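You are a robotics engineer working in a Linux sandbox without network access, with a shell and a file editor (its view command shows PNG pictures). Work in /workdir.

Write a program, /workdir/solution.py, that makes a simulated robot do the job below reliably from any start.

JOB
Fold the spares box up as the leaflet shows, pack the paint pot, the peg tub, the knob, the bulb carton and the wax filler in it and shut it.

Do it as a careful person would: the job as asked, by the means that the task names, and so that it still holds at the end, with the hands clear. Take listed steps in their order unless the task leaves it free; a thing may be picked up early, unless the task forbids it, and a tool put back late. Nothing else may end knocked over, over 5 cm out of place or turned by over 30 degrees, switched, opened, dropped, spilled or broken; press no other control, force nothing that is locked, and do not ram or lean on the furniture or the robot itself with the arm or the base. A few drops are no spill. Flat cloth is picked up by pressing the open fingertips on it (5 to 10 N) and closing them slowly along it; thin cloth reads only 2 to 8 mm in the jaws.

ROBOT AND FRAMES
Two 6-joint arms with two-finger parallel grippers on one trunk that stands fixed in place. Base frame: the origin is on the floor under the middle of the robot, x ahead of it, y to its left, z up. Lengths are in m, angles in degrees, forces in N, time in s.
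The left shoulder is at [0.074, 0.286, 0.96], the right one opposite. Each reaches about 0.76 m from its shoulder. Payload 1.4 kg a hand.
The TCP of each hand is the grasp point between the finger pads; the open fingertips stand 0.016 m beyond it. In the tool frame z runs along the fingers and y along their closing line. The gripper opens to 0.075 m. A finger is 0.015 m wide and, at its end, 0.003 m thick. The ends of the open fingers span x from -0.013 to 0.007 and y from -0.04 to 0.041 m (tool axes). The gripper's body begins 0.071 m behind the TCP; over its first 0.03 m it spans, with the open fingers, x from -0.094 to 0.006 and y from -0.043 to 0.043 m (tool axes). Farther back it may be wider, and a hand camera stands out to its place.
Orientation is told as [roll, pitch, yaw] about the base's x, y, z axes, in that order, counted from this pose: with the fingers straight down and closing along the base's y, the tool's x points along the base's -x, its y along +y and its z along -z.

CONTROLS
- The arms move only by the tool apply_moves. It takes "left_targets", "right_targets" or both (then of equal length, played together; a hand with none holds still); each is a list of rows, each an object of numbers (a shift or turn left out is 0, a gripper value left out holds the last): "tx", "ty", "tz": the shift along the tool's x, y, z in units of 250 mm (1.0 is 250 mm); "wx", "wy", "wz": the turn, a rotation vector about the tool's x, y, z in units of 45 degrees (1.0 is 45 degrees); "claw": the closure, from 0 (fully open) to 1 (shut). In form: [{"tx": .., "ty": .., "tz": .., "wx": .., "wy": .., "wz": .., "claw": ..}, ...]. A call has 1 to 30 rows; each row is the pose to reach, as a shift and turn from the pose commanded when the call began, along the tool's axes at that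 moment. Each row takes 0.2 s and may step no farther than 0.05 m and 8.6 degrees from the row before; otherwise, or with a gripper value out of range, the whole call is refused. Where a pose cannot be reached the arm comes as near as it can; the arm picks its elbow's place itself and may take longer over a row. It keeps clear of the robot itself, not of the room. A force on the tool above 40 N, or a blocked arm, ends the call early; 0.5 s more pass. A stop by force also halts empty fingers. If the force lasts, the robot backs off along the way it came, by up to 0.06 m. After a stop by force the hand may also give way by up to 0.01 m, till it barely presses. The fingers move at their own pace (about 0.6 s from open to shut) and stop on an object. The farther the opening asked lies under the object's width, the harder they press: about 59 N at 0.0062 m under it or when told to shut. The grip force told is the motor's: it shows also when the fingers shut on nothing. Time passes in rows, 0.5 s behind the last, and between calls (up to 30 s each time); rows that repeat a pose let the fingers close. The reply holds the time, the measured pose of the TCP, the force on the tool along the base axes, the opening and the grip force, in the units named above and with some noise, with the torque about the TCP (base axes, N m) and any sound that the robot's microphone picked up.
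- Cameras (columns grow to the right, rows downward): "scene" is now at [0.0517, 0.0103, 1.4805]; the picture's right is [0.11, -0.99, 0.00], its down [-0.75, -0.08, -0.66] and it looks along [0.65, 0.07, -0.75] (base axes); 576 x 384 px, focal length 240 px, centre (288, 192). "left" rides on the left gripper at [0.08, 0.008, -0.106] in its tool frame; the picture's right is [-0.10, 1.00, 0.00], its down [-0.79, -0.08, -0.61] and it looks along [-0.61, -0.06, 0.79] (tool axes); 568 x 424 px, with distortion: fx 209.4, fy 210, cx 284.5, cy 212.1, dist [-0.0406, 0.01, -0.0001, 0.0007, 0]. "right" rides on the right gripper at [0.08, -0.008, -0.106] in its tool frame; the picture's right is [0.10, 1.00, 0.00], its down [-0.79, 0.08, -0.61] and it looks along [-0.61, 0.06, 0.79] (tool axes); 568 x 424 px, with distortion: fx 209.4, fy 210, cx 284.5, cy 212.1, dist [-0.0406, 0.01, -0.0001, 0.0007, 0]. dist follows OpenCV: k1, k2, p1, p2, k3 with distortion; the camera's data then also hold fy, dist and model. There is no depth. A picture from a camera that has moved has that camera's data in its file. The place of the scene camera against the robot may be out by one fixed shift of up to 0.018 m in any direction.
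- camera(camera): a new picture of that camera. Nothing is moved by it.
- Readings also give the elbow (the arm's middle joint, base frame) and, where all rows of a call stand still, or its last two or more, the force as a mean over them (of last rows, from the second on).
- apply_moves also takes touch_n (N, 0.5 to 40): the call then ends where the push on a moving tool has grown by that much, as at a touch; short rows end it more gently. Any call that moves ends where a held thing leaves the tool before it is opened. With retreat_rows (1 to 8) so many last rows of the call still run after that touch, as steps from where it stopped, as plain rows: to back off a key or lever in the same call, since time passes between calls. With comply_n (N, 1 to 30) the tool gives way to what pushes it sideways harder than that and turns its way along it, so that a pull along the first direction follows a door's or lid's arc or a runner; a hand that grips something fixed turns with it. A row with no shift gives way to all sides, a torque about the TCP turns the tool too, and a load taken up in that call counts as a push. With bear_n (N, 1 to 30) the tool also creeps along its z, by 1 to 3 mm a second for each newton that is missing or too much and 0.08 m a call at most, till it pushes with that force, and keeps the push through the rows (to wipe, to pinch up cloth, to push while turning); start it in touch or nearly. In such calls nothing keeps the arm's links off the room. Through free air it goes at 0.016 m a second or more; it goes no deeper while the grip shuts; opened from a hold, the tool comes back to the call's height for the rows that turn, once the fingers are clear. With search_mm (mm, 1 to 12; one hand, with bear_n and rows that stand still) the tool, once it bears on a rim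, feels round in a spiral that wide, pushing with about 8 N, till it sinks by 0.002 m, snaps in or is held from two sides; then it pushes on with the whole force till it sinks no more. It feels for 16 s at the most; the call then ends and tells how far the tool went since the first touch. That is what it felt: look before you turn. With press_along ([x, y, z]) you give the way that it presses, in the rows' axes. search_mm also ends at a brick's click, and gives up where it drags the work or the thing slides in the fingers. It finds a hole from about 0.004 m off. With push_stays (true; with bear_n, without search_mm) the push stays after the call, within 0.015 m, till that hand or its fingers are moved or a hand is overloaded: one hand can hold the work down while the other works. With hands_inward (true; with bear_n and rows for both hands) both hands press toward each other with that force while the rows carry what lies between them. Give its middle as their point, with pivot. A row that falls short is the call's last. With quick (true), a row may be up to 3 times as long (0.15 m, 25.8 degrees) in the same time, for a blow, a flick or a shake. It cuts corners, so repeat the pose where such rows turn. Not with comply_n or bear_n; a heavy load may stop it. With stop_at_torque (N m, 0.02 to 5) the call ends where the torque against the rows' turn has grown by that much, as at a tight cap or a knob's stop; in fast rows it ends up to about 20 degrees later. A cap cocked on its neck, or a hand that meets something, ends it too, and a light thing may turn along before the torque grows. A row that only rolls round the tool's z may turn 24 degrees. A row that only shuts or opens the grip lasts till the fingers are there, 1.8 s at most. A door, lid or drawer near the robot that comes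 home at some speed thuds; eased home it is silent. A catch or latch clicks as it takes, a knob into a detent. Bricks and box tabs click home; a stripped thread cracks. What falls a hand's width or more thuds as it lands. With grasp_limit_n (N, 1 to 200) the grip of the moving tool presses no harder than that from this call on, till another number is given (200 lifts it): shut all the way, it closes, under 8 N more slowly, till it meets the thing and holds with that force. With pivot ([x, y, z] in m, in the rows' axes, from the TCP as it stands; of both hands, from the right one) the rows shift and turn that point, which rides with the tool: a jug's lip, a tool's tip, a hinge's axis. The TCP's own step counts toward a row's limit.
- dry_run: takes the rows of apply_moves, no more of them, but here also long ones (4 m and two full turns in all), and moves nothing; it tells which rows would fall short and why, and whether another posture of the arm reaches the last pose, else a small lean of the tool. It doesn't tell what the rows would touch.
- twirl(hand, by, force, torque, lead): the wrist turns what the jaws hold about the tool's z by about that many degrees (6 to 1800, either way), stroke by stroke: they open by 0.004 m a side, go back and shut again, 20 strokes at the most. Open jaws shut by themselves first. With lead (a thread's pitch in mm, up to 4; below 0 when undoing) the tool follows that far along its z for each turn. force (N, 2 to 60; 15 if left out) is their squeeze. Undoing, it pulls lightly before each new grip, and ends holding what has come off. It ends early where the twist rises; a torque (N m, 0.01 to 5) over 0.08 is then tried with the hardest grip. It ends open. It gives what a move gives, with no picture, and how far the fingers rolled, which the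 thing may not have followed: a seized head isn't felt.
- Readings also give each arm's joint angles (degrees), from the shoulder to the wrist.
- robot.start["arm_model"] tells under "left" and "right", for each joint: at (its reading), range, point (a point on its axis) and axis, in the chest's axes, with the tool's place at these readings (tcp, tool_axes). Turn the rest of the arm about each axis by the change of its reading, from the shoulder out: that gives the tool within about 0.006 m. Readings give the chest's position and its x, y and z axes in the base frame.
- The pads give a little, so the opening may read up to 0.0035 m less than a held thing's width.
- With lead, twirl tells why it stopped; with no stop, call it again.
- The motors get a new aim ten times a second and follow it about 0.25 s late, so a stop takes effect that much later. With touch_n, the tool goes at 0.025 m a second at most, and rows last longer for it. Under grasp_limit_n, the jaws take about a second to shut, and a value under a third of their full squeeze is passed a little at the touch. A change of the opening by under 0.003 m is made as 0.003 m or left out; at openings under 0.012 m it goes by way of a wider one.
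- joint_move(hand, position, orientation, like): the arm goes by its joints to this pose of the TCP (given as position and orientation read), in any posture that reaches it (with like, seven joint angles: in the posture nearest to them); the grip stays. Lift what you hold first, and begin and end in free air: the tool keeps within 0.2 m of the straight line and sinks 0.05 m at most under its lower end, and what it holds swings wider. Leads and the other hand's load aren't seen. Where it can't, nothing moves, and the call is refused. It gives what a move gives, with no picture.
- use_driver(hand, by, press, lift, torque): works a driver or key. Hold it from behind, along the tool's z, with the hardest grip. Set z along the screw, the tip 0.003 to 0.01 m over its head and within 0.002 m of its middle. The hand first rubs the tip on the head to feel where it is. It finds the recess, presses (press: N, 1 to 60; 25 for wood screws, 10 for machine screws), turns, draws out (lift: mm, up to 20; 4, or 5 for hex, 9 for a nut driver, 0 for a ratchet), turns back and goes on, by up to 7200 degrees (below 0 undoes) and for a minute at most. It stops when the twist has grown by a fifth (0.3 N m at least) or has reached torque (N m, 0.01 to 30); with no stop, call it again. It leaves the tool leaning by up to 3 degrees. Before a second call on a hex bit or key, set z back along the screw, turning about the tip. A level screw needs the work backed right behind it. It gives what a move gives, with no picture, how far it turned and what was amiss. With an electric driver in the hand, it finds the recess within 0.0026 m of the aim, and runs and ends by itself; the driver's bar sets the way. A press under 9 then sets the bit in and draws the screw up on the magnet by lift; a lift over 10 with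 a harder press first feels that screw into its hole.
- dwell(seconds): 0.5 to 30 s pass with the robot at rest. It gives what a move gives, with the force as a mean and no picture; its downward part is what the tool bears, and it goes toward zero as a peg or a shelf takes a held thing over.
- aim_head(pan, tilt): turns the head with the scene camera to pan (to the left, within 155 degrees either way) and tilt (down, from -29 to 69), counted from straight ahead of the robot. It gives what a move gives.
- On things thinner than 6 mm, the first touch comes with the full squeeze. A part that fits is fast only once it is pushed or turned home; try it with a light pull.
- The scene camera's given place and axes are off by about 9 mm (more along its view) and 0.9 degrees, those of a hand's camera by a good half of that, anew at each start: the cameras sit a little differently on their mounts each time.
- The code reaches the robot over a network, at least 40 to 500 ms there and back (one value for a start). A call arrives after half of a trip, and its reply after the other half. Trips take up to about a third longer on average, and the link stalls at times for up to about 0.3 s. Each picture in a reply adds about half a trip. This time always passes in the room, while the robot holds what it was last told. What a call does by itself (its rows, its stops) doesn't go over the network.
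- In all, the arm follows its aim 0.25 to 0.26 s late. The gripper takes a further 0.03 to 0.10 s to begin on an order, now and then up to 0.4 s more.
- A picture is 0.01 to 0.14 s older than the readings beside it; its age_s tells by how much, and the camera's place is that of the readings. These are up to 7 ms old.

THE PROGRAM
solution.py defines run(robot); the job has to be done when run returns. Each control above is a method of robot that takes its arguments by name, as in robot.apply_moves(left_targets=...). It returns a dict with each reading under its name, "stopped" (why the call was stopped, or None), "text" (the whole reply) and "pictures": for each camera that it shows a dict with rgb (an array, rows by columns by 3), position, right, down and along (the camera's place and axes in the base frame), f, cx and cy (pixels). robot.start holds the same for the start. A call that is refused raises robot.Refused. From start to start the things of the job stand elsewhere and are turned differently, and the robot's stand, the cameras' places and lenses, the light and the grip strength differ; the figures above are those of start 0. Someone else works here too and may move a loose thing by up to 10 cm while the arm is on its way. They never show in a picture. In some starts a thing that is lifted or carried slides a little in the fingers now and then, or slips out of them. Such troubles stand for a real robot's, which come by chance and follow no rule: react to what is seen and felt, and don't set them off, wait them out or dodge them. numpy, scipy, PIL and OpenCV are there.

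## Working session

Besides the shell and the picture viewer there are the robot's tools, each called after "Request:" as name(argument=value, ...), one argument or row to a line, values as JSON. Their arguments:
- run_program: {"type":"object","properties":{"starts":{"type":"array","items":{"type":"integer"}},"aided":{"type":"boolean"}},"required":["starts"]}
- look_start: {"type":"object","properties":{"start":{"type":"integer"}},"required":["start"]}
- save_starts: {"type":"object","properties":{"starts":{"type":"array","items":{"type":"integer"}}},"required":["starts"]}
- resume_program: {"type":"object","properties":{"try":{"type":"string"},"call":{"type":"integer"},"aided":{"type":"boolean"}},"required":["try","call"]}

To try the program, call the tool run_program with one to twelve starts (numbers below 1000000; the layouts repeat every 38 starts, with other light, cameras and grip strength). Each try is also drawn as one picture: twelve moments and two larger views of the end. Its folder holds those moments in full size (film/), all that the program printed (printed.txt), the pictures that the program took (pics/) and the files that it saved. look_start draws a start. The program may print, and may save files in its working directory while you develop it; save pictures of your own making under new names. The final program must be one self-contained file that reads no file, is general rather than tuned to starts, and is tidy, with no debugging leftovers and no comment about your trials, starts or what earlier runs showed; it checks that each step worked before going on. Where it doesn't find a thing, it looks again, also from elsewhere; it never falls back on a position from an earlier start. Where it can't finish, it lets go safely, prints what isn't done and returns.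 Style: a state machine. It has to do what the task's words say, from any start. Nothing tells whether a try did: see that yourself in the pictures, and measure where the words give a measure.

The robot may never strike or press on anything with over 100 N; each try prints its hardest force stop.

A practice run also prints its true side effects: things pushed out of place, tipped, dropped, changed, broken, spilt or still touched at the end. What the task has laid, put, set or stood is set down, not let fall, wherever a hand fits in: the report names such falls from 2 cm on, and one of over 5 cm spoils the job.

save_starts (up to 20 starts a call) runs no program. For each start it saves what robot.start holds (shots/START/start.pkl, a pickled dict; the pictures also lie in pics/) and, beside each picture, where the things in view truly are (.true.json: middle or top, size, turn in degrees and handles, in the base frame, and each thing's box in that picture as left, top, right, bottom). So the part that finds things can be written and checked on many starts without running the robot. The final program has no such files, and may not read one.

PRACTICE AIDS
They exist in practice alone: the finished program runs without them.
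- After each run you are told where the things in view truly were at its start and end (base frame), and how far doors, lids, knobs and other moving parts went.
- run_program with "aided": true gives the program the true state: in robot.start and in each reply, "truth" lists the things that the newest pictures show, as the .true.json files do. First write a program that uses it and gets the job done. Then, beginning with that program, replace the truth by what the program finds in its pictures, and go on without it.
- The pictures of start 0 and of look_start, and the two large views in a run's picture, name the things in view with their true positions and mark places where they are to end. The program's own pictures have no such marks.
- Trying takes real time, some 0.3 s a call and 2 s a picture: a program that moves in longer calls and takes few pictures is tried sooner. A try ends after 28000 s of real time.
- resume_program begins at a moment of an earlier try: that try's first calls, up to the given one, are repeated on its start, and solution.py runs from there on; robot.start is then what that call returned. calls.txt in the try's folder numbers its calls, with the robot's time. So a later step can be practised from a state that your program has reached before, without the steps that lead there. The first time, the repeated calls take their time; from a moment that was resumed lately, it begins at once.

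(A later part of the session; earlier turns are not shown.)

```bash
cd /workdir; cat src/6_folds.py
```

```text
# ---------------------------------------------------------------------------------------------
# The folds. Each is written in the box frame; `do` is a Rehearsal or the Performer.
#
# A fresh crease is stiff and springs flat again unless it is bent past about 30 degrees. After
# that it is soft, and comes back to about two thirds of the fold: so all folds go well past square.
# ---------------------------------------------------------------------------------------------

PIN_Y = SIDE_Y + 0.012
SET_TIME = 7  # seconds for which a fold is held
ONE_CARD, DOUBLE_WALL = (0.001, 0.006), (0.005, 0.013)  # what the jaws read on them

# The flaps that are folded by gripping and twisting: the way up, how far, and a frame on the crease.
Flap = collections.namedtuple('Flap', 'side over crease')
FLAPS = {'left side': Flap(LEFT, 137, shift(0, SIDE_Y, CARD / 2)),
         'right side': Flap(RIGHT, 137, shift(0, -SIDE_Y, CARD / 2)),
         'left lid wing': Flap(LEFT, 148, shift(0.19, WING_Y, CARD / 2)),
         'right lid wing': Flap(RIGHT, 148, shift(0.19, -WING_Y, CARD / 2)),
         'lid flap': Flap(LEFT, 120, shift(FLAP_X, 0, CARD / 2) @ turn(Z, -90))}


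def flap_grip(name, angle, pitch, along=0.0):
    """Fingers on both faces of a flap that stands at this angle."""
    side, _, crease = FLAPS[name]
    return crease @ turn(X, side * angle) @ shift(along, side * 0.019) @ leaning(side, 90, pitch)


def wall_grip(side, angle, pitch):
    return flap_grip(f'{SIDE_NAME[side]} side', angle, pitch)


def front_grip(side, lean, along=0.035):
    """Fingers on both faces of the finished front wall."""
    return shift(-0.0735, side * along, 0.022) @ leaning(side, lean, 0, -90 * side)


def wall_holds(box):
    """For each wall that stands, grips on it and what the jaws should read."""
    styles = list(itertools.product((0, -0.04, 0.04), (15, 0, 30, -20)))
    holds = [([flap_grip(name, box.angles[name], pitch, along) for along, pitch in styles], ONE_CARD)
             for name in ('left side', 'right side') if box.angles[name] > 60]
    if box.is_locked('inner wall'):
        holds.append(([front_grip(side, lean, 0.0) for lean in (0, 20, -20) for side in SIDE_NAME],
                      DOUBLE_WALL))
    return holds


def tipping_hold(side, wall, slant):
    """A grip on the front wall or on this hand's side wall, and what the jaws should read."""
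    if wall == 'front':
        return front_grip(side, slant), DOUBLE_WALL
    return shift(x=0.028) @ wall_grip(side, 89, slant), ONE_CARD


def nosed_up(angle):
    """The box tipped on its front edge, so that the lid leaves the table."""
    return turn(Y, -angle, (-0.078, 0, 0))


def take(do, side, pose, gap, reads):
    """Come down over a wall, check on the way that the box still lies there, and grip it."""
    do.reach(side, backed(pose, 0.055), gap)
    do.look(side)
    do.move(side, [pose], gap)
    do.grip(side, reads)


def take_side_wall(do, side, pitch):
    take(do, side, wall_grip(side, do.angle(f'{SIDE_NAME[side]} side'), pitch), 0.04, ONE_CARD)


def let_go(do, side, pose, gap=0.025):
    do.jaws(side, gap)
    do.move(side, [backed(pose, 0.055)])
    do.leave(side)


def pin_pose(side, y, pitch):
    return shift(0, y, CARD) @ leaning(side, 20, pitch)


def pin(do, side, pose, force):
    """Hold the card down with closed fingers."""
    do.reach(side, backed(pose, 0.06), 0.0)
    do.look(side)
    do.move(side, [raised(pose, 0.01)])
    do.press(side, pose, force)
    return pose


def unpin(do, side, pose):
    do.move(side, [pose], step=0.008)
    do.move(side, [backed(pose, 0.07)])


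def pad_on_edge(side, along, pitch, lean=10, twist=0):
    """Open jaws over one side of the flat blank, the outer finger's pad against its edge."""
    return (shift(along, side * EDGE_Y) @ turn(Z, twist) @ turn(Y, -pitch) @ leaning(side, lean)
            @ shift(y=-side * FULL_GAP / 2))


def off_edge(side, hold, height):
    return shift(0, side * 0.013, height) @ hold


def meet_edge(do, side, hold, squeezes):
    """Draw a fingertip along the table up to the blank's edge, and press on that ever harder."""
    do.move(side, [off_edge(side, hold, 0.012)])
    do.press(side, off_edge(side, hold, 0), 2)
    for squeeze in squeezes:
        do.push(side, [hold], [[0, -side * squeeze, -2 - 0.25 * squeeze]], 0.008)


def start_side_by_edge(do, side, pin_pitch, pitch, along):
    """Pin one side and lift the blank by its other edge, till that side's crease has given."""
    def lift(angles, squeeze):
        cos, sin = cos_sin(angles)
        radius, raising = SIDE_Y + EDGE_Y, np.minimum(angles / 12, 2)
        poses = (shift(0, side * radius * (1 - cos), radius * sin)
                 @ [pad_on_edge(-side, along, pitch + 0.5 * angle, 10 - 0.4 * angle) for angle in angles])
        forces = np.c_[0 * cos, side * (squeeze * cos + raising * sin), raising * cos - squeeze * sin]
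        do.push(-side, list(poses), forces, 0.008)
        do.arrived(-side, poses[-1], 0.02)

    hold = pad_on_edge(-side, along, pitch)
    do.reach(-side, off_edge(-side, hold, 0.06), FULL_GAP)
    pinned = pin(do, side, pin_pose(side, side * PIN_Y, pin_pitch), 18)
    meet_edge(do, -side, hold, (3, 6, 9))
    lift(span(4, 12), 9)
    lift(span(20, 52), 8)
    do.wait(SET_TIME)
    lift(span(40, 2), 6)
    do.move(-side, [off_edge(-side, hold, 0.01), off_edge(-side, hold, 0.06)])
    unpin(do, side, pinned)


def start_side_by_wall(do, side, pin_pitch, pitch, along):
    """Pin one side and lift the blank by the opposite wall, till that side's crease has given."""
    def lifted(angle):
        return (turn(X, -side * angle, (0, side * SIDE_Y, CARD / 2)) @ shift(along)
                @ wall_grip(-side, 85 - 0.7 * angle, pitch))

    take(do, -side, shift(along) @ wall_grip(-side, do.angle(f'{SIDE_NAME[-side]} side'), pitch), 0.04, ONE_CARD)
    pinned = pin(do, side, pin_pose(side, side * PIN_Y, pin_pitch), 18)
    do.move(-side, [lifted(angle) for angle in span(0, 60)])
    do.wait(SET_TIME)
    do.move(-side, [lifted(angle) for angle in span(60, 0)])
    let_go(do, -side, lifted(0))
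    unpin(do, side, pinned)


def scoop_pose(name, lean, pitch, gap, out, height, along=0.0):
    """Open jaws aslant before a flap, the lower fingertip so far out from the crease."""
    side, _, crease = FLAPS[name]
    pose = crease @ shift(along, side * out, height - CARD / 2) @ leaning(side, lean, pitch)
    return pose @ shift(y=np.sign(pose[2, 1]) * gap / 2)


def twist_up(do, side, name, grip, first, top):
    """Fold a gripped flap right over, which presses the rest of the box on the table."""
    last = min(88, 0.69 * top)
    do.move(side, [grip(angle) for angle in span(first, top)])
    do.wait(SET_TIME)
    do.move(side, [grip(angle) for angle in span(top, last)])
    do.expect({name: 0.69 * top - 15})
    do.jaws(side, 0.025)
    do.move(side, [raised(grip(last), 0.055)])


def fold_further(do, name, side, pitch):
    """Take a flap that stands already, but not upright enough, and fold it right over."""
    grip, first = partial(flap_grip, name, pitch=pitch), np.clip(do.angle(name) + 10, 55, 90)
    take(do, side, grip(first), 0.05, ONE_CARD)
    twist_up(do, side, name, grip, first, FLAPS[name].over)


def fold_side(do, side, pitch, along, helper_pitch, helper_along):
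    name = f'{SIDE_NAME[side]} side'
    scoop = partial(scoop_pose, name, 42, pitch, 0.03, along=along)
    grip = partial(flap_grip, name, pitch=pitch, along=along)
    if do.angle(name) < 6.5:
        by_wall = do.angle(f'{SIDE_NAME[-side]} side') > 50
        start = start_side_by_wall if by_wall else start_side_by_edge
        start(do, side, min(pitch - 5, 20), helper_pitch, helper_along)
        do.expect({name: 13})
        if by_wall:  # the box can be slid by that wall, so the rest may be done elsewhere
            return
    do.reach(side, scoop(0.062, 0.05), 0.03)
    pinned = pin(do, -side, shift(helper_along) @ pin_pose(-side, 0.0, helper_pitch + 5), 10)
    do.look(side)
    do.move(side, [scoop(0.06, 0.014)])
    floor = do.table_offset(side, scoop(0.06, 0.003)) + 0.003
    skim = np.interp(do.angle(name), (8, 18), (0.002, 0.006))
    path = ((0.058, skim), (0.038, skim), (0.028, 0.009), (0.02, 0.022), (0.012, 0.034), (0.006, 0.02))
    do.move(side, [scoop(out, floor + height) for out, height in path], step=0.008)
    do.move(side, [grip(48)])
    do.grip(side, ONE_CARD)
    unpin(do, -side, pinned)
    do.leave(-side)
    twist_up(do, side, name, grip, 48, FLAPS[name].over)


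def fold_ear(do, side, end, pitch, helper_pitch):
    """Twist an ear in while the other hand holds the opposite wall. The jaws start askew to it."""
    name, wall = f'{SIDE_NAME[side]} {end} ear', f'{SIDE_NAME[side]} side'
    way = -1 if end == 'front' else 1

    def grip(wall_angle, angle, jaw_angle):
        panel = Box(np.eye(4), {wall: wall_angle, name: angle}).frame(name)
        askew_by = turn(Y, -way * (jaw_angle - angle))
        return (panel @ shift(way * (EAR_X + 0.022), side * 0.13, CARD / 2) @ askew_by
                @ turn(X, -90 * side) @ turn(Z, 90 - 90 * way) @ leaning(side, 0, pitch))

    take_side_wall(do, -side, helper_pitch)
    first = do.angle(name)
    jaws = max(45, first)
    do.reach(side, backed(grip(do.angle(wall), first, jaws), 0.05), 0.07)
    do.look(side)
    do.move(side, [grip(do.angle(wall), first, jaws)])
    do.move(side, [grip(77, first + (jaws - first) / 3, jaws)], 0.0)
    do.grip(side, ONE_CARD)
    do.move(side, [grip(76, angle, angle) for angle in span(jaws, 140)])
    do.wait(SET_TIME)
    do.move(side, [grip(76, angle, angle) for angle in span(140, 85)])
    do.expect({name: 80})
    let_go(do, side, grip(76, 85, 85))
    let_go(do, -side, wall_grip(-side, do.angle(f'{SIDE_NAME[-side]} side'), helper_pitch))


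def raise_front_wall(do, side, slide, pitch):
    """Stand the box on its nose: the table then folds the front wall up."""
    def tipped(angle):
        nose = shift(slide * angle / 85, 0, -0.004 * min(1, angle / 10))
        wall = upright + (89 - upright) * min(1, angle / 20)
        return nose @ turn(Y, -angle, (-WALL_X, 0, CARD / 2)) @ shift(x=0.01) @ wall_grip(side, wall, pitch)

    upright = do.angle(f'{SIDE_NAME[side]} side')
    take(do, side, tipped(0), 0.04, ONE_CARD)
    do.move(side, [tipped(angle) for angle in span(0, 85)])
    do.wait(SET_TIME)
    do.move(side, [tipped(angle) for angle in span(85, 0)])
    do.expect({'front wall': 40})
    let_go(do, side, tipped(0))


def roll_front_wall(do, side, lean, helper_pitch):
    """Push the front flap up and over the ears with the back of a finger, then pinch it home."""
    def inner_tip(x, z, gap, y=0.04):
        pose = shift(x, side * y, z) @ leaning(side, lean, 0, -90 * side)
        return pose @ shift(y=-np.sign(pose[0, 1]) * gap / 2)

    def behind_edge(angle):
        cos, sin = cos_sin(angle)
        return -WALL_X - 0.1 * cos - 0.004, 0.1 * sin - 0.013

    def over_wall(angle):
        cos, sin = cos_sin(angle)
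        return -0.0735 + 0.036 * sin, 0.05 + 0.036 * cos

    take_side_wall(do, -side, helper_pitch)
    do.move(-side, [wall_grip(-side, 90, helper_pitch)])
    first = min(do.angle('front wall'), 60)
    x, z = behind_edge(first)
    do.reach(side, inner_tip(x - 0.018, z + 0.05, 0), 0.0)
    path = [(x - 0.018, z)] + [behind_edge(angle) for angle in span(first, 90, 12)]
    do.move(side, [inner_tip(*at, 0) for at in path + [over_wall(0)]], step=0.012)
    do.lever(side, [inner_tip(*over_wall(angle), 0) for angle in span(-15, 45, 3)], 0.01, 14)
    path = [over_wall(65), (-0.04, 0.055), (-0.043, 0.042), (-0.044, 0.03)]
    do.steer(side, [inner_tip(*at, 0.05) for at in path], 0.028, 0.05)
    do.expect({'front wall': 90, 'wall top': 70, 'inner wall': 30})
    let_go(do, -side, wall_grip(-side, 90, helper_pitch))
    for x, z, gap in ((-0.05, 0.025, 0.04), (-0.052, 0.01, 0.036), (-0.056, -0.003, 0.029),
                      (-0.06, -0.008, 0.022), (-0.062, 0.017, 0.02)):
        do.move(side, [inner_tip(x, z, gap, 0.03)], gap, step=0.012)
    click_inner_wall(do, side, lean)


def click_inner_wall(do, side, lean):
    """Pinch the double wall, and let the pads creep down it: they drag the tabs into their slots."""
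    low = raised(front_grip(side, lean, 0.03), -0.007)
    do.grip(side, (DOUBLE_WALL[0], 0.03))
    for squeeze in (15, 12, 20, 20):
        do.jaws(side, 0.028)
        do.sink(side, low)
        if do.pinch(side, 0.0088):
            do.jaws(side, 0.0, squeeze)
            for force in span(squeeze, 1.65 * squeeze, 3.5):
                do.press(side, low, force)
                if do.heard('click') or do.tip(side)[2] < 0.005:
                    break
            do.move(side, [low], step=0.008)
        if do.heard('click'):
            break
    else:
        raise Setback('the tabs did not click home')
    do.expect(TRAY)
    let_go(do, side, low, 0.03)


def fold_lid_flap(do, name, pitch, holder, share):
    """One hand tips the box, so that the other gets a finger under a flap of the lid."""
    side = FLAPS[name].side
    scoop, grip = partial(scoop_pose, name, 45, pitch), partial(flap_grip, name, pitch=pitch)
    hold, reads = tipping_hold(-side, *holder)
    do.reach(side, scoop(FULL_GAP, 0.075, 0.06), FULL_GAP)
    take(do, -side, hold, 0.035, reads)
    do.look(side)
    do.move(side, [scoop(FULL_GAP, 0.075, 0.018)])
    do.move(-side, [nosed_up(8.5 if name == 'lid flap' else 11) @ hold])
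    do.move(side, [scoop(FULL_GAP, 0.018, 0.018)], step=0.012)
    do.move(-side, [hold])
    do.move(side, [scoop(0.03, out, 0.02) for out in (0.014, 0.006)], 0.03, step=0.008)
    do.move(side, [grip(45)])
    do.grip(side, ONE_CARD)
    let_go(do, -side, hold, 0.03)
    twist_up(do, side, name, grip, 45, 95 + share * (FLAPS[name].over - 95))


def behind_lid(side, angle, x, pitch, y=0.075, off=0.003, crease=0.0):
    """Closed fingers from one side at the outer face of the lid, raised in all by this angle."""
    crease = max(crease, angle - 90)
    lid = Box(np.eye(4), {'back wall': angle - crease, 'lid': crease}).frame('lid')
    tip = carry(lid, np.array([[x, side * y, -off]]))[0]
    return shift(*tip) @ leaning(side, 48, pitch - min(angle, 110) / 5)


def raise_back_wall(do, side, pitch, lean, along):
    """Tip the box, put closed fingers under the lid close to the back wall, and lever it up."""
    def rod(angle, **place):
        return behind_lid(side, angle, 0.165, pitch, **place)

    hold = front_grip(-side, lean, along)
    do.reach(side, raised(rod(0, y=0.15), 0.07), 0.0)
    take(do, -side, hold, 0.035, DOUBLE_WALL)
    do.look(side)
    do.move(-side, [nosed_up(9) @ hold])
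    do.move(side, [rod(0, y=0.15, off=-0.007), rod(0, y=0.085, off=-0.007)], step=0.012)
    do.move(-side, [raised(hold, -0.012)])
    do.lever(side, [rod(angle) for angle in span(6, 87, 2)], 0.015, 12)
    do.wait(SET_TIME)
    do.move(side, [rod(angle, off=0.01) for angle in span(80, 40, 20)] + [rod(35, y=0.17, off=0.02)])
    do.expect({'back wall': 42, 'lid': 2})
    let_go(do, -side, hold, 0.03)


def astride(side, point, gap, lean, pitch=20):
    """Jaws that close along the box's x, with the front fingertip at a point."""
    pose = shift(*point) @ leaning(side, lean, pitch, -90 * side)
    return pose @ shift(y=np.sign(pose[0, 1]) * gap / 2)


def push_lid(do, side, pitch, last):
    """Push the lid from behind till it has been raised by this angle. Returns the hand's pose."""
    def rod(angle, off=0.003):
        x, y = (np.interp(angle, (70, 115), ends) for ends in ((0.22, 0.225), (0.075, 0.035)))
        return behind_lid(side, angle, x, pitch, y, off, crease)

    first, crease = do.box.raised_lid(), do.angle('lid')
    do.move(side, [rod(first, 0.035)])
    do.lever(side, [rod(angle) for angle in span(min(first, last) - 8, last, 2)], 0.02, 8)
    return rod


def shut_lid(do, side, pitch, lean):
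    """Crease the lid while the other hand holds the box, bring it over, and tuck its flap in."""
    def beside_lid():
        return behind_lid(side, do.box.raised_lid(), 0.22, pitch, 0.15, 0.035, do.angle('lid'))

    if do.angle('lid') < 10:
        hold = front_grip(-side, 40, 0.06)
        do.reach(side, beside_lid(), 0.0)
        take(do, -side, hold, 0.035, DOUBLE_WALL)
        do.look(side)
        rod = push_lid(do, side, pitch, 127)
        do.wait(3)
        do.move(side, [rod(angle, 0.012) for angle in span(120, 60, 12)])
        do.expect({'back wall': 48, 'lid': 15})
        do.move(side, [beside_lid()])
        do.move(-side, [hold])
        let_go(do, -side, hold, 0.03)
    do.reach(side, beside_lid(), 0.0)
    stop = astride(-side, (-0.081, side * 0.03, 0.02), 0, lean, 40)
    do.reach(-side, shift(-0.02, 0, 0.04) @ stop, 0.0)
    do.look(-side)
    do.move(-side, [shift(-0.01) @ stop, stop], step=0.01)
    rod = push_lid(do, side, pitch, 153)
    do.expect({'back wall': 89, 'lid': 64})
    tuck_flap(do, side, lean, stop, rod(153, 0.04))


def tuck_flap(do, side, lean, stop, clear):
    """One finger keeps the lid down and the other bends the flap in behind the front wall, while
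    the other hand backs the box up. The flap's spring then holds the lid shut."""
    def jaws_at(x, z, gap=0.038):
        return astride(-side, (x, -side * 0.01, z), gap, lean)

    backing = astride(side, (0.089, side * 0.01, 0.025), 0, 25, 0)
    do.move(-side, [shift(-0.035) @ stop, jaws_at(-0.125, 0.14), jaws_at(-0.075, 0.145)], 0.038)
    do.look(-side)
    do.move(-side, [jaws_at(-0.072, 0.115), jaws_at(-0.073, 0.088)], step=0.01)
    do.move(side, [clear, shift(0.025, 0, 0.07) @ backing, shift(0.02) @ backing])
    do.move(side, [backing], step=0.008)
    do.steer(-side, [jaws_at(*at) for at in ((-0.065, 0.085), (-0.057, 0.081), (-0.057, 0.071),
                                             (-0.058, 0.061), (-0.059, 0.053))], 0.012)
    do.move(-side, [jaws_at(-0.075, 0.055), jaws_at(-0.09, 0.052)], step=0.008)
    do.press(-side, jaws_at(-0.09, 0.037), 5)
    do.wait(SET_TIME)
    do.expect(SHUT)
    do.move(side, [shift(0.02) @ backing, shift(0.025, 0, 0.07) @ backing])
    do.move(-side, [jaws_at(-0.09, 0.04), jaws_at(-0.095, 0.11)], step=0.01)


def press_lid(do, side, pitch, lean):
    """Press a lid whose flap is in all the way down."""
    pose = shift(-0.05, side * 0.01, 0.048) @ leaning(side, lean, pitch)
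    do.reach(side, raised(pose, 0.07), 0.0)
    do.look(side)
    do.press(side, pose, 6)
    do.wait(SET_TIME)
    do.expect(SHUT)
    do.move(side, [pose, raised(pose, 0.07)], step=0.01)
```

```bash
cd /workdir; cat src/7_performer.py src/9_job.py
```

```text
# ---------------------------------------------------------------------------------------------
# Carrying the steps out
# ---------------------------------------------------------------------------------------------

class Performer:
    """Carries steps out with the rig, and keeps track of the box."""

    def __init__(self, rig, planner, box):
        self.rig, self.planner, self.box = rig, planner, box

    def angle(self, name):
        return self.box.angles[name]

    def expect(self, angles):
        self.box = self.box.changed(angles)

    def move(self, side, poses, gap=None, step=0.02):
        self.rig.move(side, self.box.pose @ np.array(poses), gap, step)

    def travel(self, side, pose, gap=None, **load):
        """Take a hand through free air to a pose in the work frame."""
        rig, goal = self.rig, self.rig.arms[side].nearest_joints(pose)
        rig.swing(side, self.planner.route(side, rig.joints(side), goal, rig.joints(-side), self.box,
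                                           **load), gap)

    def reach(self, side, pose, gap):
        self.travel(side, self.box.pose @ pose, gap)

    def leave(self, side):
        if norm(vector_from(inv(self.rig.pose(side)) @ parked_pose(side))) > 0.06:
            self.travel(side, parked_pose(side), FULL_GAP)

    def higher_first(self):
        return sorted(SIDE_NAME, key=lambda side: -self.rig.pose(side)[2, 3])

    def withdraw(self):
        """Ease off, let go, draw back and park. A hand that is stopped tries again later."""
        rig = self.rig
        for side in SIDE_NAME:
            with contextlib.suppress(Setback):
                rig.move(side, [rig.pose(side)])
        for side in SIDE_NAME:
            if rig.grip_force(side) > 5 and rig.gap(side) > ONE_CARD[0]:
                with contextlib.suppress(Setback):
                    rig.jaws(side, rig.gap(side) + 0.022)
        for back, aside in ((0.04, 0), (0, 0), (0, 0.04)):
            for side in self.higher_first():
                clear = shift(y=aside * side) @ backed(rig.pose(side), back)
                if rig.pose(side)[2, 3] < (0.15 if back else 0.06):
                    with contextlib.suppress(Setback):
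                        rig.move(side, [clear, raised(clear, 0.06)], step=0.012)
        for side in self.higher_first() * 2:
            with contextlib.suppress(Setback):
                self.leave(side)

    def tip(self, side):
        return (inv(self.box.pose) @ self.rig.pose(side))[:3, 3]

    def arrived(self, side, pose, within):
        if norm(self.tip(side) - pose[:3, 3]) > within:
            raise Setback(f'the {SIDE_NAME[side]} hand has slipped off the card')

    def table_offset(self, side, pose):
        """Press lightly on the table, and tell how much higher than in this pose the hand stays."""
        self.press(side, raised(pose, -0.003), 2)
        return np.clip(self.tip(side)[2] - pose[2, 3], -0.002, 0.008)

    def wait(self, seconds):
        self.rig.wait(seconds)

    def jaws(self, side, gap, force=200):
        return self.rig.jaws(side, gap, force)

    def heard(self, sound):
        """Whether there was such a sound since the hands last came clear."""
        return sound in self.rig.sounds

    def grip(self, side, reads):
        gap = self.rig.jaws(side, 0.0)
        if not reads[0] < gap < reads[1]:
            raise Setback(f'the jaws read {gap * 1000:.0f} mm where they should hold the card')

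    def aims(self, side, poses, forces):
        """Where to aim a hand for it to push with these forces at these poses of the box frame."""
        forces = np.array(forces) @ self.box.pose[:3, :3].T
        return [self.rig.arms[side].pushing(self.box.pose @ pose, force) for pose, force in zip(poses, forces)]

    def push(self, side, poses, forces, step=0.01):
        self.rig.move(side, self.aims(side, poses, forces), step=step)

    def press(self, side, pose, force):
        self.push(side, [pose], [-force * Z], 0.005)

    def lever(self, side, path, stride, most):
        """Follow a path against a crease, with no more than so many newtons. The arms are soft:
        the hand is led on from where it has got to, and the box gives with the hand that holds it."""
        path = np.array(path)
        points = path[:, :3, 3]
        lengths = np.r_[0, np.cumsum(norm(np.diff(points, axis=0), axis=1))]
        tangents = unit(np.gradient(points, axis=0))
        rest, held_at = self.box.pose, self.rig.pose(-side)[:2, 3]
        force, last = 0.0, -stride
        while force <= most:
            self.box = self.box.changed(pose=shift(*self.rig.pose(-side)[:2, 3] - held_at) @ rest)
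            at = norm(points - self.tip(side), axis=1).argmin()
            if lengths[at] > lengths[-1] - stride / 4:
                return
            gain, last = (lengths[at] - last) / stride, max(last, lengths[at])
            force = max(0.0, force + np.interp(gain, (0.2, 0.9, 2), (1, 0, -1.5)))
            ahead = min(np.searchsorted(lengths, lengths[at] + stride), len(path) - 1)
            self.push(side, [path[ahead]], [force * tangents[(at + ahead) // 2]], 0.015)
        if lengths[at] < lengths[-1] - stride:
            raise Setback('the card does not give way')

    def steer(self, side, path, most, gap=None):
        """Bring the fingertips to each pose in turn, against springy card, by aiming beyond it:
        by so much at the most, or more towards the lid. The box gives with the other hand."""
        rest, held_at, lead = self.box.pose, self.rig.pose(-side)[:2, 3], np.zeros(3)
        for pose in path:
            for _ in range(4):
                self.move(side, [shift(*lead) @ pose], gap, step=0.008)
                self.box = self.box.changed(pose=shift(*self.rig.pose(-side)[:2, 3] - held_at) @ rest)
                miss = pose[:3, 3] - self.tip(side)
                lead = np.clip(lead + 0.8 * miss, -most, [0.03, most, most])
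                if norm(miss) < 0.002:
                    break

    def sink(self, side, pose):
        """Lower the hand against friction, no harder than it takes to get to the pose."""
        for force in range(0, 12, 2):
            self.press(side, pose, force)
            if self.tip(side)[2] < pose[2, 3] + 0.001:
                break
        self.move(side, [pose])

    def pinch(self, side, gap):
        """Squeeze and ease off, over and over, till the jaws come this close. Tells if they did."""
        for _ in range(12):
            if self.jaws(side, 0.0) < gap and self.rig.grip_force(side) > 42:
                return True
            self.jaws(side, self.rig.gap(side) + 0.004)
        return False

    def look(self, side):
        """Find the box again as this hand sees it, just before the hand goes for it."""
        pictures = [self.rig.picture(side), self.rig.picture()]
        sighting = Sighting(self.box, pictures, (OWN_CAMERA, OTHER_CAMERA), 0.35)
        if sighting.share < 0.55 or distance_between(place_of(sighting.box.pose), place_of(self.box.pose)) > 0.03:
            raise Setback('the box is not where it was')
        self.box = sighting.box

    def inspect(self, doubtful=None):
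        """Find the box and how far its creases are folded, and park the hands. Returns pictures."""
        order = self.higher_first()
        for views in (watching_pose, facing_pose):
            pictures = []
            for side in order:
                self.travel(side, views(side), FULL_GAP)
            for side in order:
                pictures.append(self.rig.picture(side))
                self.leave(side)
            pictures.insert(0, self.rig.picture())
            sighting = find_box(self.box, pictures, doubtful)
            if sighting.share > 0.62:
                self.box, self.rig.sounds = sighting.box, ''
                return pictures
        raise Setback('the box is not to be seen')

    def slide(self, goal):
        """Slide the box towards a place, as far as the hands can without a new hold."""
        holds, reads, path = self.planner.slide_holds(self.box, self.planner.slide_path(self.box, goal))
        for side, hold in holds.items():
            if reads:
                take(self, side, hold, 0.04, reads)
            else:
                self.reach(side, off_edge(side, hold, 0.05), FULL_GAP)
                self.look(side)
        path += (place_of(self.box.pose) - path[0]) * np.linspace(1, 0, len(path))[:, None]
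        shifts = inv(self.box.pose) @ placed(*path.T)
        if reads:
            self.move(side, shifts @ hold, step=0.015)
            self.box = self.box.changed(pose=placed(*path[-1]))
            let_go(self, side, hold)
        else:
            self.slide_blank(holds, shifts)

    def slide_blank(self, holds, shifts):
        """Carry the flat blank over the table between the pads of both hands. A fingertip that
        digs in is aimed higher, and one that leaves the table lower."""
        for side, hold in holds.items():
            meet_edge(self, side, hold, [0.5])
        levels, rises = {side: self.tip(side)[2] for side in holds}, dict.fromkeys(holds, 0.0)
        for pose in self.box.pose @ shifts:
            self.box = self.box.changed(pose=pose)
            self.rig.move_together({
                side: self.aims(side, [raised(hold, rises[side])], [[0, -4 * side, -1.5]])
                for side, hold in holds.items()}, step=0.012)
            for side in holds:
                digs, floats = self.rig.upward_force(side) - 5, self.tip(side)[2] - levels[side] - 0.001
                rises[side] += min(0.001 * digs, 0.006) if digs > 0 else -np.clip(floats, 0, 0.003)
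        self.rig.move_together({
            side: self.box.pose @ [off_edge(side, hold, height) for height in (0.004, 0.06)]
            for side, hold in holds.items()}, step=0.01)


# ---------------------------------------------------------------------------------------------
# The job as a state machine: each state is a method that returns the next one
# ---------------------------------------------------------------------------------------------

# A task: a crease and the angles of it at which the task is due, its moves, and the styles in
# which these can be made, the best first.
Task = collections.namedtuple('Task', 'crease due step styles')
STANDS = 35  # from this angle on, the jaws get round a flap without a scoop


def side_task(side):
    return Task(f'{SIDE_NAME[side]} side', (-90, STANDS), partial(fold_side, side=side),
                dict(pitch=(20, 30, 8, 38, -5), along=(0, -0.04, 0.04),
                     helper_pitch=(15, 30, 0, 40), helper_along=(0, 0.035, -0.045)))


def ear_task(side, end):
    return Task(f'{SIDE_NAME[side]} {end} ear', (-90, 60), partial(fold_ear, side=side, end=end),
                dict(pitch=(0, 10, -10, 20, -20), helper_pitch=(20,)))


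def lid_flap_task(name):
    return Task(name, (-90, STANDS), partial(fold_lid_flap, name=name),
                dict(pitch=(30, 38, 20), share=(1, 0),
                     holder=(('front', 0), ('front', 20), ('side', 5), ('side', -10))))


def further_task(name, least):
    return Task(name, (STANDS, least), partial(fold_further, name=name),
                dict(side=(LEFT, RIGHT), pitch=(30, 20, 38, 10)))


# The leaflet's steps in their order; the tasks within one step are free.
LEAFLET = [
    {f'{name} further': further_task(name, 62) for name in ('left side', 'right side')},
    {f'{name} side': side_task(side) for side, name in SIDE_NAME.items()},
    {f'{name} {end} ear': ear_task(side, end)
     for side, name in SIDE_NAME.items() for end in ('front', 'back')},
    {'front wall': Task('front wall', (-90, 18), raise_front_wall,
                        dict(side=(LEFT, RIGHT), slide=(0.09, 0.05, 0.12), pitch=(-15,)))},
    {'inner wall': Task('inner wall', None, roll_front_wall,
                        dict(side=(RIGHT, LEFT), lean=(0, 10), helper_pitch=(0, -15, 15)))},
    {name: lid_flap_task(name) for name in ('lid flap', 'left lid wing', 'right lid wing')},
    {f'{name} further': further_task(name, least)
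     for name, least in (('lid flap', 55), ('left lid wing', 78), ('right lid wing', 78))},
    {'back wall': Task('back wall', (-90, 25), raise_back_wall,
                       dict(side=(LEFT, RIGHT), pitch=(20, 30), lean=(0, 20), along=(0.04,)))},
    {'packing': Task(None, None, reach_into_box,
                     dict(side=(RIGHT, LEFT), pitch=(10, 25), heading=(0, 45)))},
    {'shutting': Task('lid', (-90, 160), shut_lid,
                      dict(side=(LEFT, RIGHT), pitch=(25, 35, 15), lean=(10, 20, 0)))},
    {'pressing': Task('lid', (160, 174), press_lid,
                      dict(side=(LEFT, RIGHT), pitch=(20, 35), lean=(10, 30)))}]
TASKS = {name: task for step in LEAFLET for name, task in step.items()}
LAST_STEPS = LEAFLET[-4:]  # all that can still be done once the lid has left the table
MOST_TRIES, MOST_SETBACKS = 7, 30


class Job:
    def __init__(self, robot):
        self.rig = Rig(robot)
        self.room = self.planner = self.do = self.packer = None
        self.due = self.task = self.style = self.just_folded = None
        self.tries = collections.Counter()

    def run(self, state):
        while state:
            try:
                state = state()
            except Setback as setback:
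                print(f'Setback: {setback}.')
                self.tries['setbacks'] += 1
                state = self.recover if self.tries['setbacks'] < MOST_SETBACKS else self.give_up

    def survey(self):
        """Clear the view, and find the blank, the table's edges and what else stands there."""
        rig = self.rig
        for side, arm in rig.arms.items():
            x, y, _ = rig.pose(side)[:3, 3]
            bearing = np.degrees(np.arctan2(y - arm.foot[1], 0.25))
            lifted = shift(max(x, 0.3), y, 0.3) @ turn(Z, bearing) @ leaning(side, pitch=30)
            rig.swing(side, [arm.joints_for(lifted), arm.joints_for(parked_pose(side))], FULL_GAP)
        rig.aim_head(HEAD_PANS[self.tries['setbacks'] % len(HEAD_PANS)])
        rig.scene_error, rig.colours = np.eye(4), {}
        picture = rig.picture()
        blank, poses, _ = fit_box(search_blank(picture), [picture],
                                  np.r_[0.02, 0.02, 4, FIXED_CREASES], [(0.012, 0.015)],
                                  (0.02, 0.02, 0.01, 0.006, 0.003, 0.003))
        found, expected = agreement(blank, [picture], poses).sum(1)
        if found < max(60, 0.7 * expected):
            raise Setback('the flat blank is not to be seen')
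        rig.scene_error, picture.pose = inv(picture.pose) @ poses[0], poses[0]
        rig.colours[None] = picture.card_colours(blank)
        self.room = Room(picture, blank)
        self.planner = Planner(rig, self.room)
        self.do = Performer(rig, self.planner, blank)
        self.packer = Packer(self.do)
        for name in SPARES:
            self.packer.find(name, [picture], 0.2)
        return self.calibrate

    def calibrate(self):
        """Let each hand see the blank from all sides, to learn where the hands truly are."""
        rig, blank, sightings, fingertips = self.rig, self.do.box, [], {}
        for side in rig.arms:
            pictures = []
            for pose in self.planner.calibration_views(side, blank):
                self.do.travel(side, pose, FULL_GAP)
                pictures.append(rig.picture(side))
                sighting = sight_blank(pictures[-1], blank)
                if sighting:
                    sightings.append((side, pictures[-1], *sighting))
                    if sum(seen[0] == side for seen in sightings) == 1:
                        calibrate(rig, sightings, fingertips)
            self.do.leave(side)
            colours = [picture.colours for by, picture, *_ in sightings if by == side]
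            if len(colours) < 5:
                raise Setback('the blank was not seen often enough')
            fingertips[side], rig.colours[side] = fingertip_pixels(pictures), np.median(colours, 0)
        picture = rig.picture()
        found, expected = agreement(blank, [picture], [picture.pose]).sum(1)
        if found < 0.7 * expected:
            raise Setback('the blank was moved')
        calibrate(rig, sightings, fingertips)
        self.due = []
        return self.inspect

    def inspect(self):
        """See how far the job has got, and take up the first step that is not done."""
        pictures = self.do.inspect(self.just_folded)
        self.just_folded = None
        if self.do.box.raised_lid() < 75:
            self.packer.take_stock(pictures)
        for step in LAST_STEPS if self.do.box.raised_lid() > 25 else LEAFLET:
            self.due = [name for name in step if self.is_due(name)]
            if self.due:
                return self.position
        print('Done: the box is folded, packed and shut.')
        return None

    def is_due(self, name):
        box, task = self.do.box, TASKS[name]
        if name == 'packing':
            return len(self.packer.packed) < len(SPARES)
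        if name == 'inner wall':
            return not box.is_locked(name)
        angle = box.raised_lid() if task.crease == 'lid' else box.angles[task.crease]
        return task.due[0] <= angle < task.due[1]

    def best_task(self, plan):
        """Of the tasks that are due, the first with ample room, or else the one with the most."""
        plans = []
        for name in self.due:
            plans.append((*plan(TASKS[name].step, TASKS[name].styles, self.do.box), name))
            if plans[-1][0] > AMPLE - 0.008:
                break
        return max(plans, key=lambda plan: plan[0])

    def position(self):
        """Slide the box to where both arms can do one of the tasks that are due."""
        room, _, self.style, self.task = self.best_task(
            partial(self.planner.choose, places=place_of(self.do.box.pose)[None]))
        if room < ENOUGH:
            best, place, _, task = self.best_task(self.planner.best_place)
            slides = self.tries[task, 'slide']
            if slides < 2 * MOST_TRIES and (best - room > 0.004 + 0.002 * slides or room < SCANT < best):
                self.tries[task, 'slide'] += 1
                self.do.slide(place)
                return self.inspect
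        if self.style is None:
            return self.give_up
        return self.pack if self.task == 'packing' else self.fold

    def fold(self):
        """Make one fold; the next look at the box tells whether it has held."""
        self.tries[self.task] += 1
        if self.tries[self.task] > MOST_TRIES:
            return self.give_up
        self.just_folded = TASKS[self.task].crease
        self.planner.tried[TASKS[self.task].step, *self.style.values()] += 1
        TASKS[self.task].step(self.do, **self.style)
        return self.inspect

    def pack(self):
        """Move one spare into the box, or nearer to it."""
        if self.packer.missing():
            return self.seek
        name, plan = next_transfer(self.planner, self.do.box, self.packer.packed, self.style['side'])
        self.tries[name] += 1
        if self.tries[name] > 2 * MOST_TRIES:
            return self.give_up
        self.packer.transfer(name, plan)
        return self.inspect

    def seek(self):
        """Look all over the table for what is missing: with the head, then with each hand."""
        def all_found(picture):
            return all([self.packer.find(name, [picture]) for name in self.packer.missing()])

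        self.tries['seeking'] += 1
        rig = self.rig
        for side, view in self.packer.search_views():
            self.do.travel(side, view, FULL_GAP)
            found = all_found(rig.picture(side))
            self.do.leave(side)
            if found:
                break
        else:
            for pan in HEAD_PANS[::-1]:
                rig.aim_head(pan)
                all_found(rig.picture())
        if self.tries['seeking'] > 2 * MOST_TRIES or self.packer.missing():
            return self.give_up
        return self.pack

    def recover(self):
        """Let go of everything and draw back."""
        if self.due is None:
            return self.survey
        if self.task == 'inner wall' and self.do.heard('click'):
            self.do.expect(TRAY)
        self.do.withdraw()
        return self.inspect

    def give_up(self):
        """Let go of everything, and tell what is left to do."""
        if self.due is None:
            print('Not done: anything, as the blank was not found.')
            return None
        self.do.withdraw()
        print('Not done:', ', '.join(name for name in TASKS if self.is_due(name)))
        return None


def run(robot):
    job = Job(robot)
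    job.run(job.survey)
```

```bash
cd /workdir; dev/sm 083; echo; dev/lg 083_start12 | head -60; cat dev/patch.py
```

```text
12: LS [right hand has slipped off card] RS [left hand has slipped off card] LS [right hand has slipped off card] LS [right hand has slipped off card] LS [right hand has slipped off card] LS [right hand has slipped off card] LS [right hand has slipped off card] LS [right hand has slipped off card] give_up Not done: left side, right side, left front ear, left back ear, right front ear, right back ear, front wall, i END #461 t=968 cpu=174
19: RS [left hand has slipped off card] RS LS LS LS RFE LFE LBE RBE [jaws read 18 mm where they should hold card] RBE FW IW LW TK [jaws read 7 mm where they should hold card] LBE RW LW+ RW+ BW P P P P P LID Done: the box is folded, packed and shut. END #1066 t=2537 cpu=148
20: RS LS LS LFE RFE LBE RBE FW IW TK RW LW RW+ BW P P P P P P LID PR [a move was stopped: stopped in row 8 (left hand): held th] PR Done: the box is folded, packed and shut. END #1058 t=2330 cpu=172
30: RS [left hand has slipped off card] RS [left hand has slipped off card] RS [left hand has slipped off card] RS LS LS [a move was stopped: stopped in row 24 (right hand): arm w] LS [a move was stopped: stopped in row 24 (right hand): arm w] LS [a move was stopped: stopped in row 24 (right hand): arm w] LS [a move was stopped: stopped in row 24 (right hand): arm w] LS [a move was stopped: stopped in row 24 (right hand): arm w] give_up Not done: left side, left front ear, left back ear, right front ear, right back ear, front wall, inner wall, l END #427 t=1095 cpu=154
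31: LS RS RS LFE RFE RBE LBE FW IW LW RW TK LW+ RW+ BW P P [jaws missed bulb carton] P P P P LID Done: the box is folded, packed and shut. END #851 t=1680 cpu=86
36: RS LS LS LS LFE LBE RFE RBE FW IW TK LW RW LW+ RW+ BW BW BW BW BW BW BW BW give_up Not done: left lid wing further, back wall, packing, shutting END #933 t=2003 cpu=105

--- runs/083_start12
== survey #0 t=0
gauge (0.018 0.013 -0.4)
== calibrate #4 t=7
 inspect #46 (0.438 0.300 -22.4) err 0 -0 -0.1   
  choose 1 room 17 (0.447 0.233 18) 20 0 30 -0.045
  choose -1 room 21 (0.353 0.208 26) 38 0 0 0.035
 inspect #83 (0.366 0.280 4.8) err 0 -1 -0.3   
  choose 1 room 17 (0.447 0.233 18) 20 0 30 -0.045
  choose -1 room 21 (0.353 0.208 26) 38 0 0 0.035
 inspect #120 (0.376 0.207 21.3) err -0 -0 -0.3   
== left side #120 t=234 (0.376 0.207 21.0) -5 0.04 30 0.035
Setback: the right hand has slipped off the card.
== recover #132 t=261
 inspect #145 (0.376 0.207 21.3) err 0 1 -0.2   
  choose 1 room 17 (0.447 0.233 18) 20 0 30 -0.045
  choose -1 room 21 (0.353 0.208 26) 38 0 0 0.035
 inspect #182 (0.359 0.209 23.0) err 0 1 0.1   
  choose 1 room 17 (0.447 0.233 18) 20 0 30 -0.045
  choose -1 room 21 (0.353 0.208 26) 38 0 0 0.035
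 inspect #219 (0.359 0.206 23.8) err -0 0 -0.2   
  choose 1 room 17 (0.447 0.233 18) 20 0 30 -0.045
  choose -1 room 21 (0.353 0.208 26) 38 0 0 0.035
== right side #219 t=428 (0.359 0.207 23.6) 38 0 0 0.035
Setback: the left hand has slipped off the card.
== recover #232 t=475
 inspect #244 (0.360 0.206 23.7) err -0 1 -0.3   
  choose 1 room 17 (0.447 0.233 18) 20 0 30 -0.045
  choose -1 room 16 (0.392 0.204 22) 38 -0.04 15 0.035
 inspect #281 (0.413 0.240 23.3) err 0 1 -0.2   
  choose 1 room 17 (0.447 0.233 18) 20 0 30 -0.045
  choose -1 room 16 (0.392 0.204 22) 38 -0.04 15 0.035
 inspect #318 (0.434 0.235 18.2) err -0 -1 -0.4   
== left side #318 t=638 (0.434 0.234 17.8) 20 0 40 0
Setback: the right hand has slipped off the card.
== recover #330 t=665
 inspect #343 (0.434 0.235 18.2) err -1 1 -0.2   
== left side #343 t=696 (0.433 0.236 18.0) 30 0 40 0
Setback: the right hand has slipped off the card.
== recover #355 t=724
 inspect #368 (0.434 0.235 18.2) err -0 1 -0.3   
== left side #368 t=754 (0.433 0.236 17.9) 20 0.04 40 0
Setback: the right hand has slipped off the card.
== recover #380 t=781
 inspect #393 (0.434 0.235 18.2) err -1 1 -0.3   
== left side #393 t=811 (0.433 0.236 17.9) 8 0 40 0
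Setback: the right hand has slipped off the card.
== recover #405 t=837
 inspect #418 (0.434 0.236 18.2) err -0 -0 -0.3   
== left side #418 t=867 (0.433 0.235 17.9) 30 0.04 40 0
Setback: the right hand has slipped off the card.
== recover #430 t=895
 inspect #443 (0.434 0.236 18.1) err -1 1 -0.0   
== left side #443 t=925 (0.433 0.237 18.0) 20 0 40 0
Setback: the right hand has slipped off the card.
== give_up #455 t=953
Not done: left side, right side, left front ear, left back ear, right front ear, right back ear, front wall, inner wall, lid flap, left lid wing, right lid wing, back wall, packing, shutting
END #461 t=968 cpu=174
# ======================= DEV PATCH =======================
import builtins, pickle, time, base64, zlib, traceback
_LOG=open('log.txt','w')
def print(*a): builtins.print(*a,file=_LOG); _LOG.flush()
SHORT={'left side':'LS','right side':'RS','left front ear':'LFE','right front ear':'RFE','left back ear':'LBE','right back ear':'RBE','front wall':'FW','wall top':'WT','inner wall':'IW','back wall':'BW','lid':'LID','lid flap':'TK','left lid wing':'LW','right lid wing':'RW'}
class D: pics=0; n=0; truth={}; G=None; looks=[]; job=None; last={}; t=0
class Proxy:
    def __init__(s,r): s._r=r; s.start=r.start; s.Refused=r.Refused
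    def __getattr__(s,k):
        f=getattr(s._r,k)
        def g(**kw):
            D.n+=1; r=f(**kw); D.t=r.get('t',D.t)
            if k=='camera':
                for t in r.get('truth') or []: D.truth[t['name']]=dict(t,call=D.n)
                D.pics+=1; open('piclist.txt','a').write('%d %s\n'%(D.n,kw['camera']))
            else:
                x=[l for l in r['text'].split('\n') if l.strip() and not l.startswith(('left_','right_','chest','head','t:','left joints','right joints','stopped in','stops so far'))]
                if r.get('stopped') or x: print('  #%d'%D.n,k,r.get('stopped') or '',' / '.join(x)[:260])
            return r
        return g
def true_box(since):
    T={k:v for k,v in D.truth.items() if v['call']>since}
    if 'spares box' not in T: return None,{},0
    b=T['spares box']; A=[(0,0)]; B=[b['centre'][:2]]
    for n,p in (('left side',(0,.1065)),('right side',(0,-.1065)),('front wall',(-.0766,0)),('back wall',(.0766,0))):
        if 'spares box '+n in T: A.append(p); B.append(T['spares box '+n]['pivot'][:2])
    A,B=np.array(A),np.array(B); yaw=b['yaw']+90
    if len(A)>2 and b['tilt']<3:
        a,c=A-A.mean(0),B-B.mean(0); yaw=np.degrees(np.arctan2((a[:,0]*c[:,1]-a[:,1]*c[:,0]).sum(),(a*c).sum()))
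    P=placed(0,0,yaw); P[:2,3]=B.mean(0)-P[:2,:2]@A.mean(0)
    return (P if D.G is None else D.G@P),{k[11:]:v['now'] for k,v in T.items() if 'now' in v},b['tilt']
def fp(p): return '(%.3f %.3f %.1f)'%tuple(place_of(p))
def snap(tag='',always=True):
    n=D.n; D.job.rig.robot.camera(camera='scene'); P,A,tilt=true_box(n)
    ch={k:v for k,v in A.items() if abs(v-D.last.get(k,0))>2}; D.last.update(ch)
    mv=P is not None and distance_between(place_of(P),D.last.get('P',np.zeros(3)))>.004
    if mv: D.last['P']=place_of(P)
    if always or ch or mv: print('  #%d'%D.n,tag,fp(P) if mv else '','tilt %d'%tilt if tilt else '',' '.join('%s=%.0f'%(SHORT[k],v) for k,v in ch.items()))
_pic=Rig.picture
def picture(self,side=None):
    p=_pic(self,side); p.call=D.n; p.index=D.pics-1; p.side=side; return p
Rig.picture=picture
def watch(name):
    f=getattr(Performer,name)
    def g(self,*a,**k):
        before=self.box; n=D.n; pics=[]; op=self.rig.picture; err=None; t0=time.process_time()
        self.rig.picture=lambda side=None:(pics.append(op(side)),pics[-1])[1]
        try: out=f(self,*a,**k)
        except Setback as e: err=e; out=None
        finally: del self.rig.picture
        if not pics:
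            if err: raise err
            return out
        P,A,tilt=true_box(pics[0].call-1)
        D.looks.append(dict(kind=name,args=a,before=(before.pose,before.angles),after=(self.box.pose,self.box.angles),truth=(P,A,tilt),hands={s:(self.rig.pose(s),self.rig.gap(s),self.rig.joints(s)) for s in (1,-1)},
            pics=[dict(call=p.call,index=p.index,side=p.side,pose=p.pose,colours=p.colours,f=p.focal[0],fy=p.focal[1],cx=p.centre[0],cy=p.centre[1],dist=p.distortion) for p in pics]))
        pickle.dump(D.looks,open('looks.pkl','wb'))
        if P is None: print(' %s #%d'%(name,D.n),fp(self.box.pose),' '.join('%s=%.0f'%(SHORT[k],v) for k,v in self.box.angles.items() if k!='floor' and abs(v-before.angles[k])>3),err or '')
        else:
            d=(place_of(self.box.pose)-place_of(P))*[1e3,1e3,1]
            if name=='inspect' or err or abs(d).max()>3 or any(abs(self.box.angles[k]-v)>5 for k,v in A.items()): print(' %s #%d'%(name,D.n),fp(P),'err %.0f %.0f %.1f'%tuple(d),'tilt %d'%tilt if tilt else '',' '.join('%s=%.0f%s'%(SHORT[k],v,'(%+.0f)'%(self.box.angles[k]-v) if abs(self.box.angles[k]-v)>3 else '') for k,v in A.items() if abs(v-D.last.get(k,0))>2 or abs(self.box.angles[k]-v)>5),err or '')
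            D.last.update(A); D.last['P']=place_of(P)
            if OPT.get('truth'):
                self.box=Box(P if OPT['truth']>1 or err or abs(d).max()>6 else self.box.pose,before.angles|A); err=None
        if err: raise err
        return out
    setattr(Performer,name,g)
watch('look'); watch('inspect')
def trace(name):
    f=getattr(Performer,name)
    def g(self,side,*a,**k):
        try: return f(self,side,*a,**k)
        finally:
            if OPT.get('snap') and (OPT['snap']==1 or any(w==D.job.task or w in D.job.task for w in OPT['snap'].split(','))):
                r=self.rig; e=(inv(self.box.pose)@r.pose(side))[:3,3]-(inv(self.box.pose)@r.aim(side))[:3,3]; fr=traceback.extract_stack()[-2]
                snap('%s %s:%d %s lag%s g%.0f F%s'%(name,fr.name[:10],fr.lineno%100,'LR'[side<0],np.int32(np.round(e*1e3)),r.gap(side)*1e3,np.int32(r.reading[r.arms[side].name+'_contact_force'])),norm(e)>.008 and name=='move' or name in('grip','jaws') and .004<r.gap(side)<.02)
    setattr(Performer,name,g)
for _n in ('move','grip','push','jaws'): trace(_n)
_send=Rig.send; D.moves=[]
def send(self,paths,gap=None,**k):
    out=_send(self,paths,gap,**k)
    for side in paths: n=self.arms[side].name; D.moves.append((D.n,side,self.commanded[side],self.read_pose(side),self.reading[n+'_contact_force'],self.reading[n+'_ft_torque']))
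    return out
Rig.send=send
def save_state(job,state):
    r=job.rig; S=dict(state=state,n=D.n,G=D.G,rig={k:v for k,v in r.__dict__.items() if k not in('robot','reading','arms','picture')},arms={s:a.__dict__ for s,a in r.arms.items()},room=job.room.__dict__,box=(job.do.box.pose,job.do.box.angles),
        job={k:v for k,v in job.__dict__.items() if k not in('rig','room','planner','do','packer')},packed=job.packer.packed,last=job.packer.last_known)
    open('state_%03d.pkl'%D.n,'wb').write(zlib.compress(pickle.dumps(S)))
def stage(name):
    f=getattr(Job,name)
    def g(self):
        if name in('position','inspect','fold') or name.startswith(('pack','shut','pick')): save_state(self,name)
        if name in ('fold',): print('== %s #%d t=%.0f'%(self.task,D.n,D.t),fp(self.do.box.pose),*(self.style or {}).values())
        elif name not in('inspect','position'): print('== %s #%d t=%.0f'%(name,D.n,D.t))
        if name=='position' and OPT.get('until') in self.due: return None
        out=f(self)
        if name=='fold' and OPT.get('once'): self.do.inspect(); return None
        if name=='survey':
            P=true_box(0)[0]
            if P is not None: D.G=None; D.G=self.do.box.pose@inv(true_box(0)[0]); print('gauge',fp(D.G))
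        return out
    g.__name__=name; setattr(Job,name,g)
for _n in [k for k,v in vars(Job).items() if callable(v) and v.__code__.co_argcount==1]: stage(_n)
_find=Packer.find
def find(self,name,pictures,*a):
    ok=_find(self,name,pictures,*a); t=D.truth.get(name); hand=pictures[0].side
    if t and t['call']>=pictures[0].call and ok and D.G is not None:
        c=carry(D.G,np.array([t['centre']])-[0,0,.74+SPARES[name].height/2])[0]; P=self.where(name); d=(P[:3,3]-c)*1e3
        y=wrap(place_of(P)[2]-t['yaw']-place_of(D.G)[2],180)*(not SPARES[name].round)
        if len(pictures)>1 or norm(d)>18: print('  find',name,len(pictures),hand,'err %.0f %.0f %.0f, %.0f'%(*d,y),'tilt %d'%t['tilt'] if t['tilt'] else '')
    elif not ok and (hand or t and t['call']>=pictures[0].call): print('  not seen',name,len(pictures),hand,'#%d'%D.n)
    return ok
Packer.find=find
_tr=Packer.transfer
def transfer(self,name,plan):
    v=plan.hold[:3,2]; print('  %s %s room %.0f worth %.0f head %d tilt %.0f %.0f'%(name,'LR'[plan.side<0],plan.room*1e3,plan.worth*1e3,plan.heading,*np.degrees(np.arcsin(v[:2]))),fp(self.where(name)),'->',fp(inv(self.do.box.pose)@plan.goal)); return _tr(self,name,plan)
Packer.transfer=transfer
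_ch=Planner.best_place
def best_place(self,step,styles,box):
    r=_ch(self,step,styles,box)
    print('  choose',*getattr(step,'keywords',{}).values(),'room %.0f'%(r[0]*1e3),'(%.3f %.3f %.0f)'%tuple(r[1]),*(r[2] or {}).values())
    return r
Planner.best_place=best_place
MOST_SETBACKS=OPT.get('setbacks',MOST_SETBACKS)
def run(robot):
    try:
        if STATE:
            S=pickle.loads(zlib.decompress(base64.b64decode(STATE))); job=D.job=Job.__new__(Job); r=job.rig=Rig.__new__(Rig); r.robot=Proxy(robot); r.sounds=''; r.__dict__.update(S['rig']); r.arms={s:Arm(s) for s in (1,-1)}
            for s in r.arms: r.arms[s].__dict__.update(S['arms'][s])
            D.G=S['G']; D.n=S['n']; r.wait(.5); job.room=Room.__new__(Room); job.room.__dict__=S['room']; job.planner=Planner(r,job.room); job.do=Performer(r,job.planner,Box(*S['box'])); job.__dict__.update(S['job']); job.tries['setbacks']=0
            job.packer=Packer(job.do); job.packer.packed=S.get('packed',{}); job.packer.last_known=S['last']
            if not isinstance(job.room.spares,dict): job.room.spares={n:shift(*c[:2],.012) for n,c in zip(SPARES,job.room.spares)}
            if 'experiment' in globals(): save_state(job,S['state']); return experiment(job,job.do,r)
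            job.run(getattr(job,OPT.get('state',S['state'])))
        else:
            job=D.job=Job(Proxy(robot)); job.run(job.survey)
    except Exception: print(traceback.format_exc()[-1500:])
    finally: pickle.dump(D.moves,open('moves.pkl','wb')); print('END #%d t=%.0f cpu=%.0f'%(D.n,D.t,time.process_time()))
```

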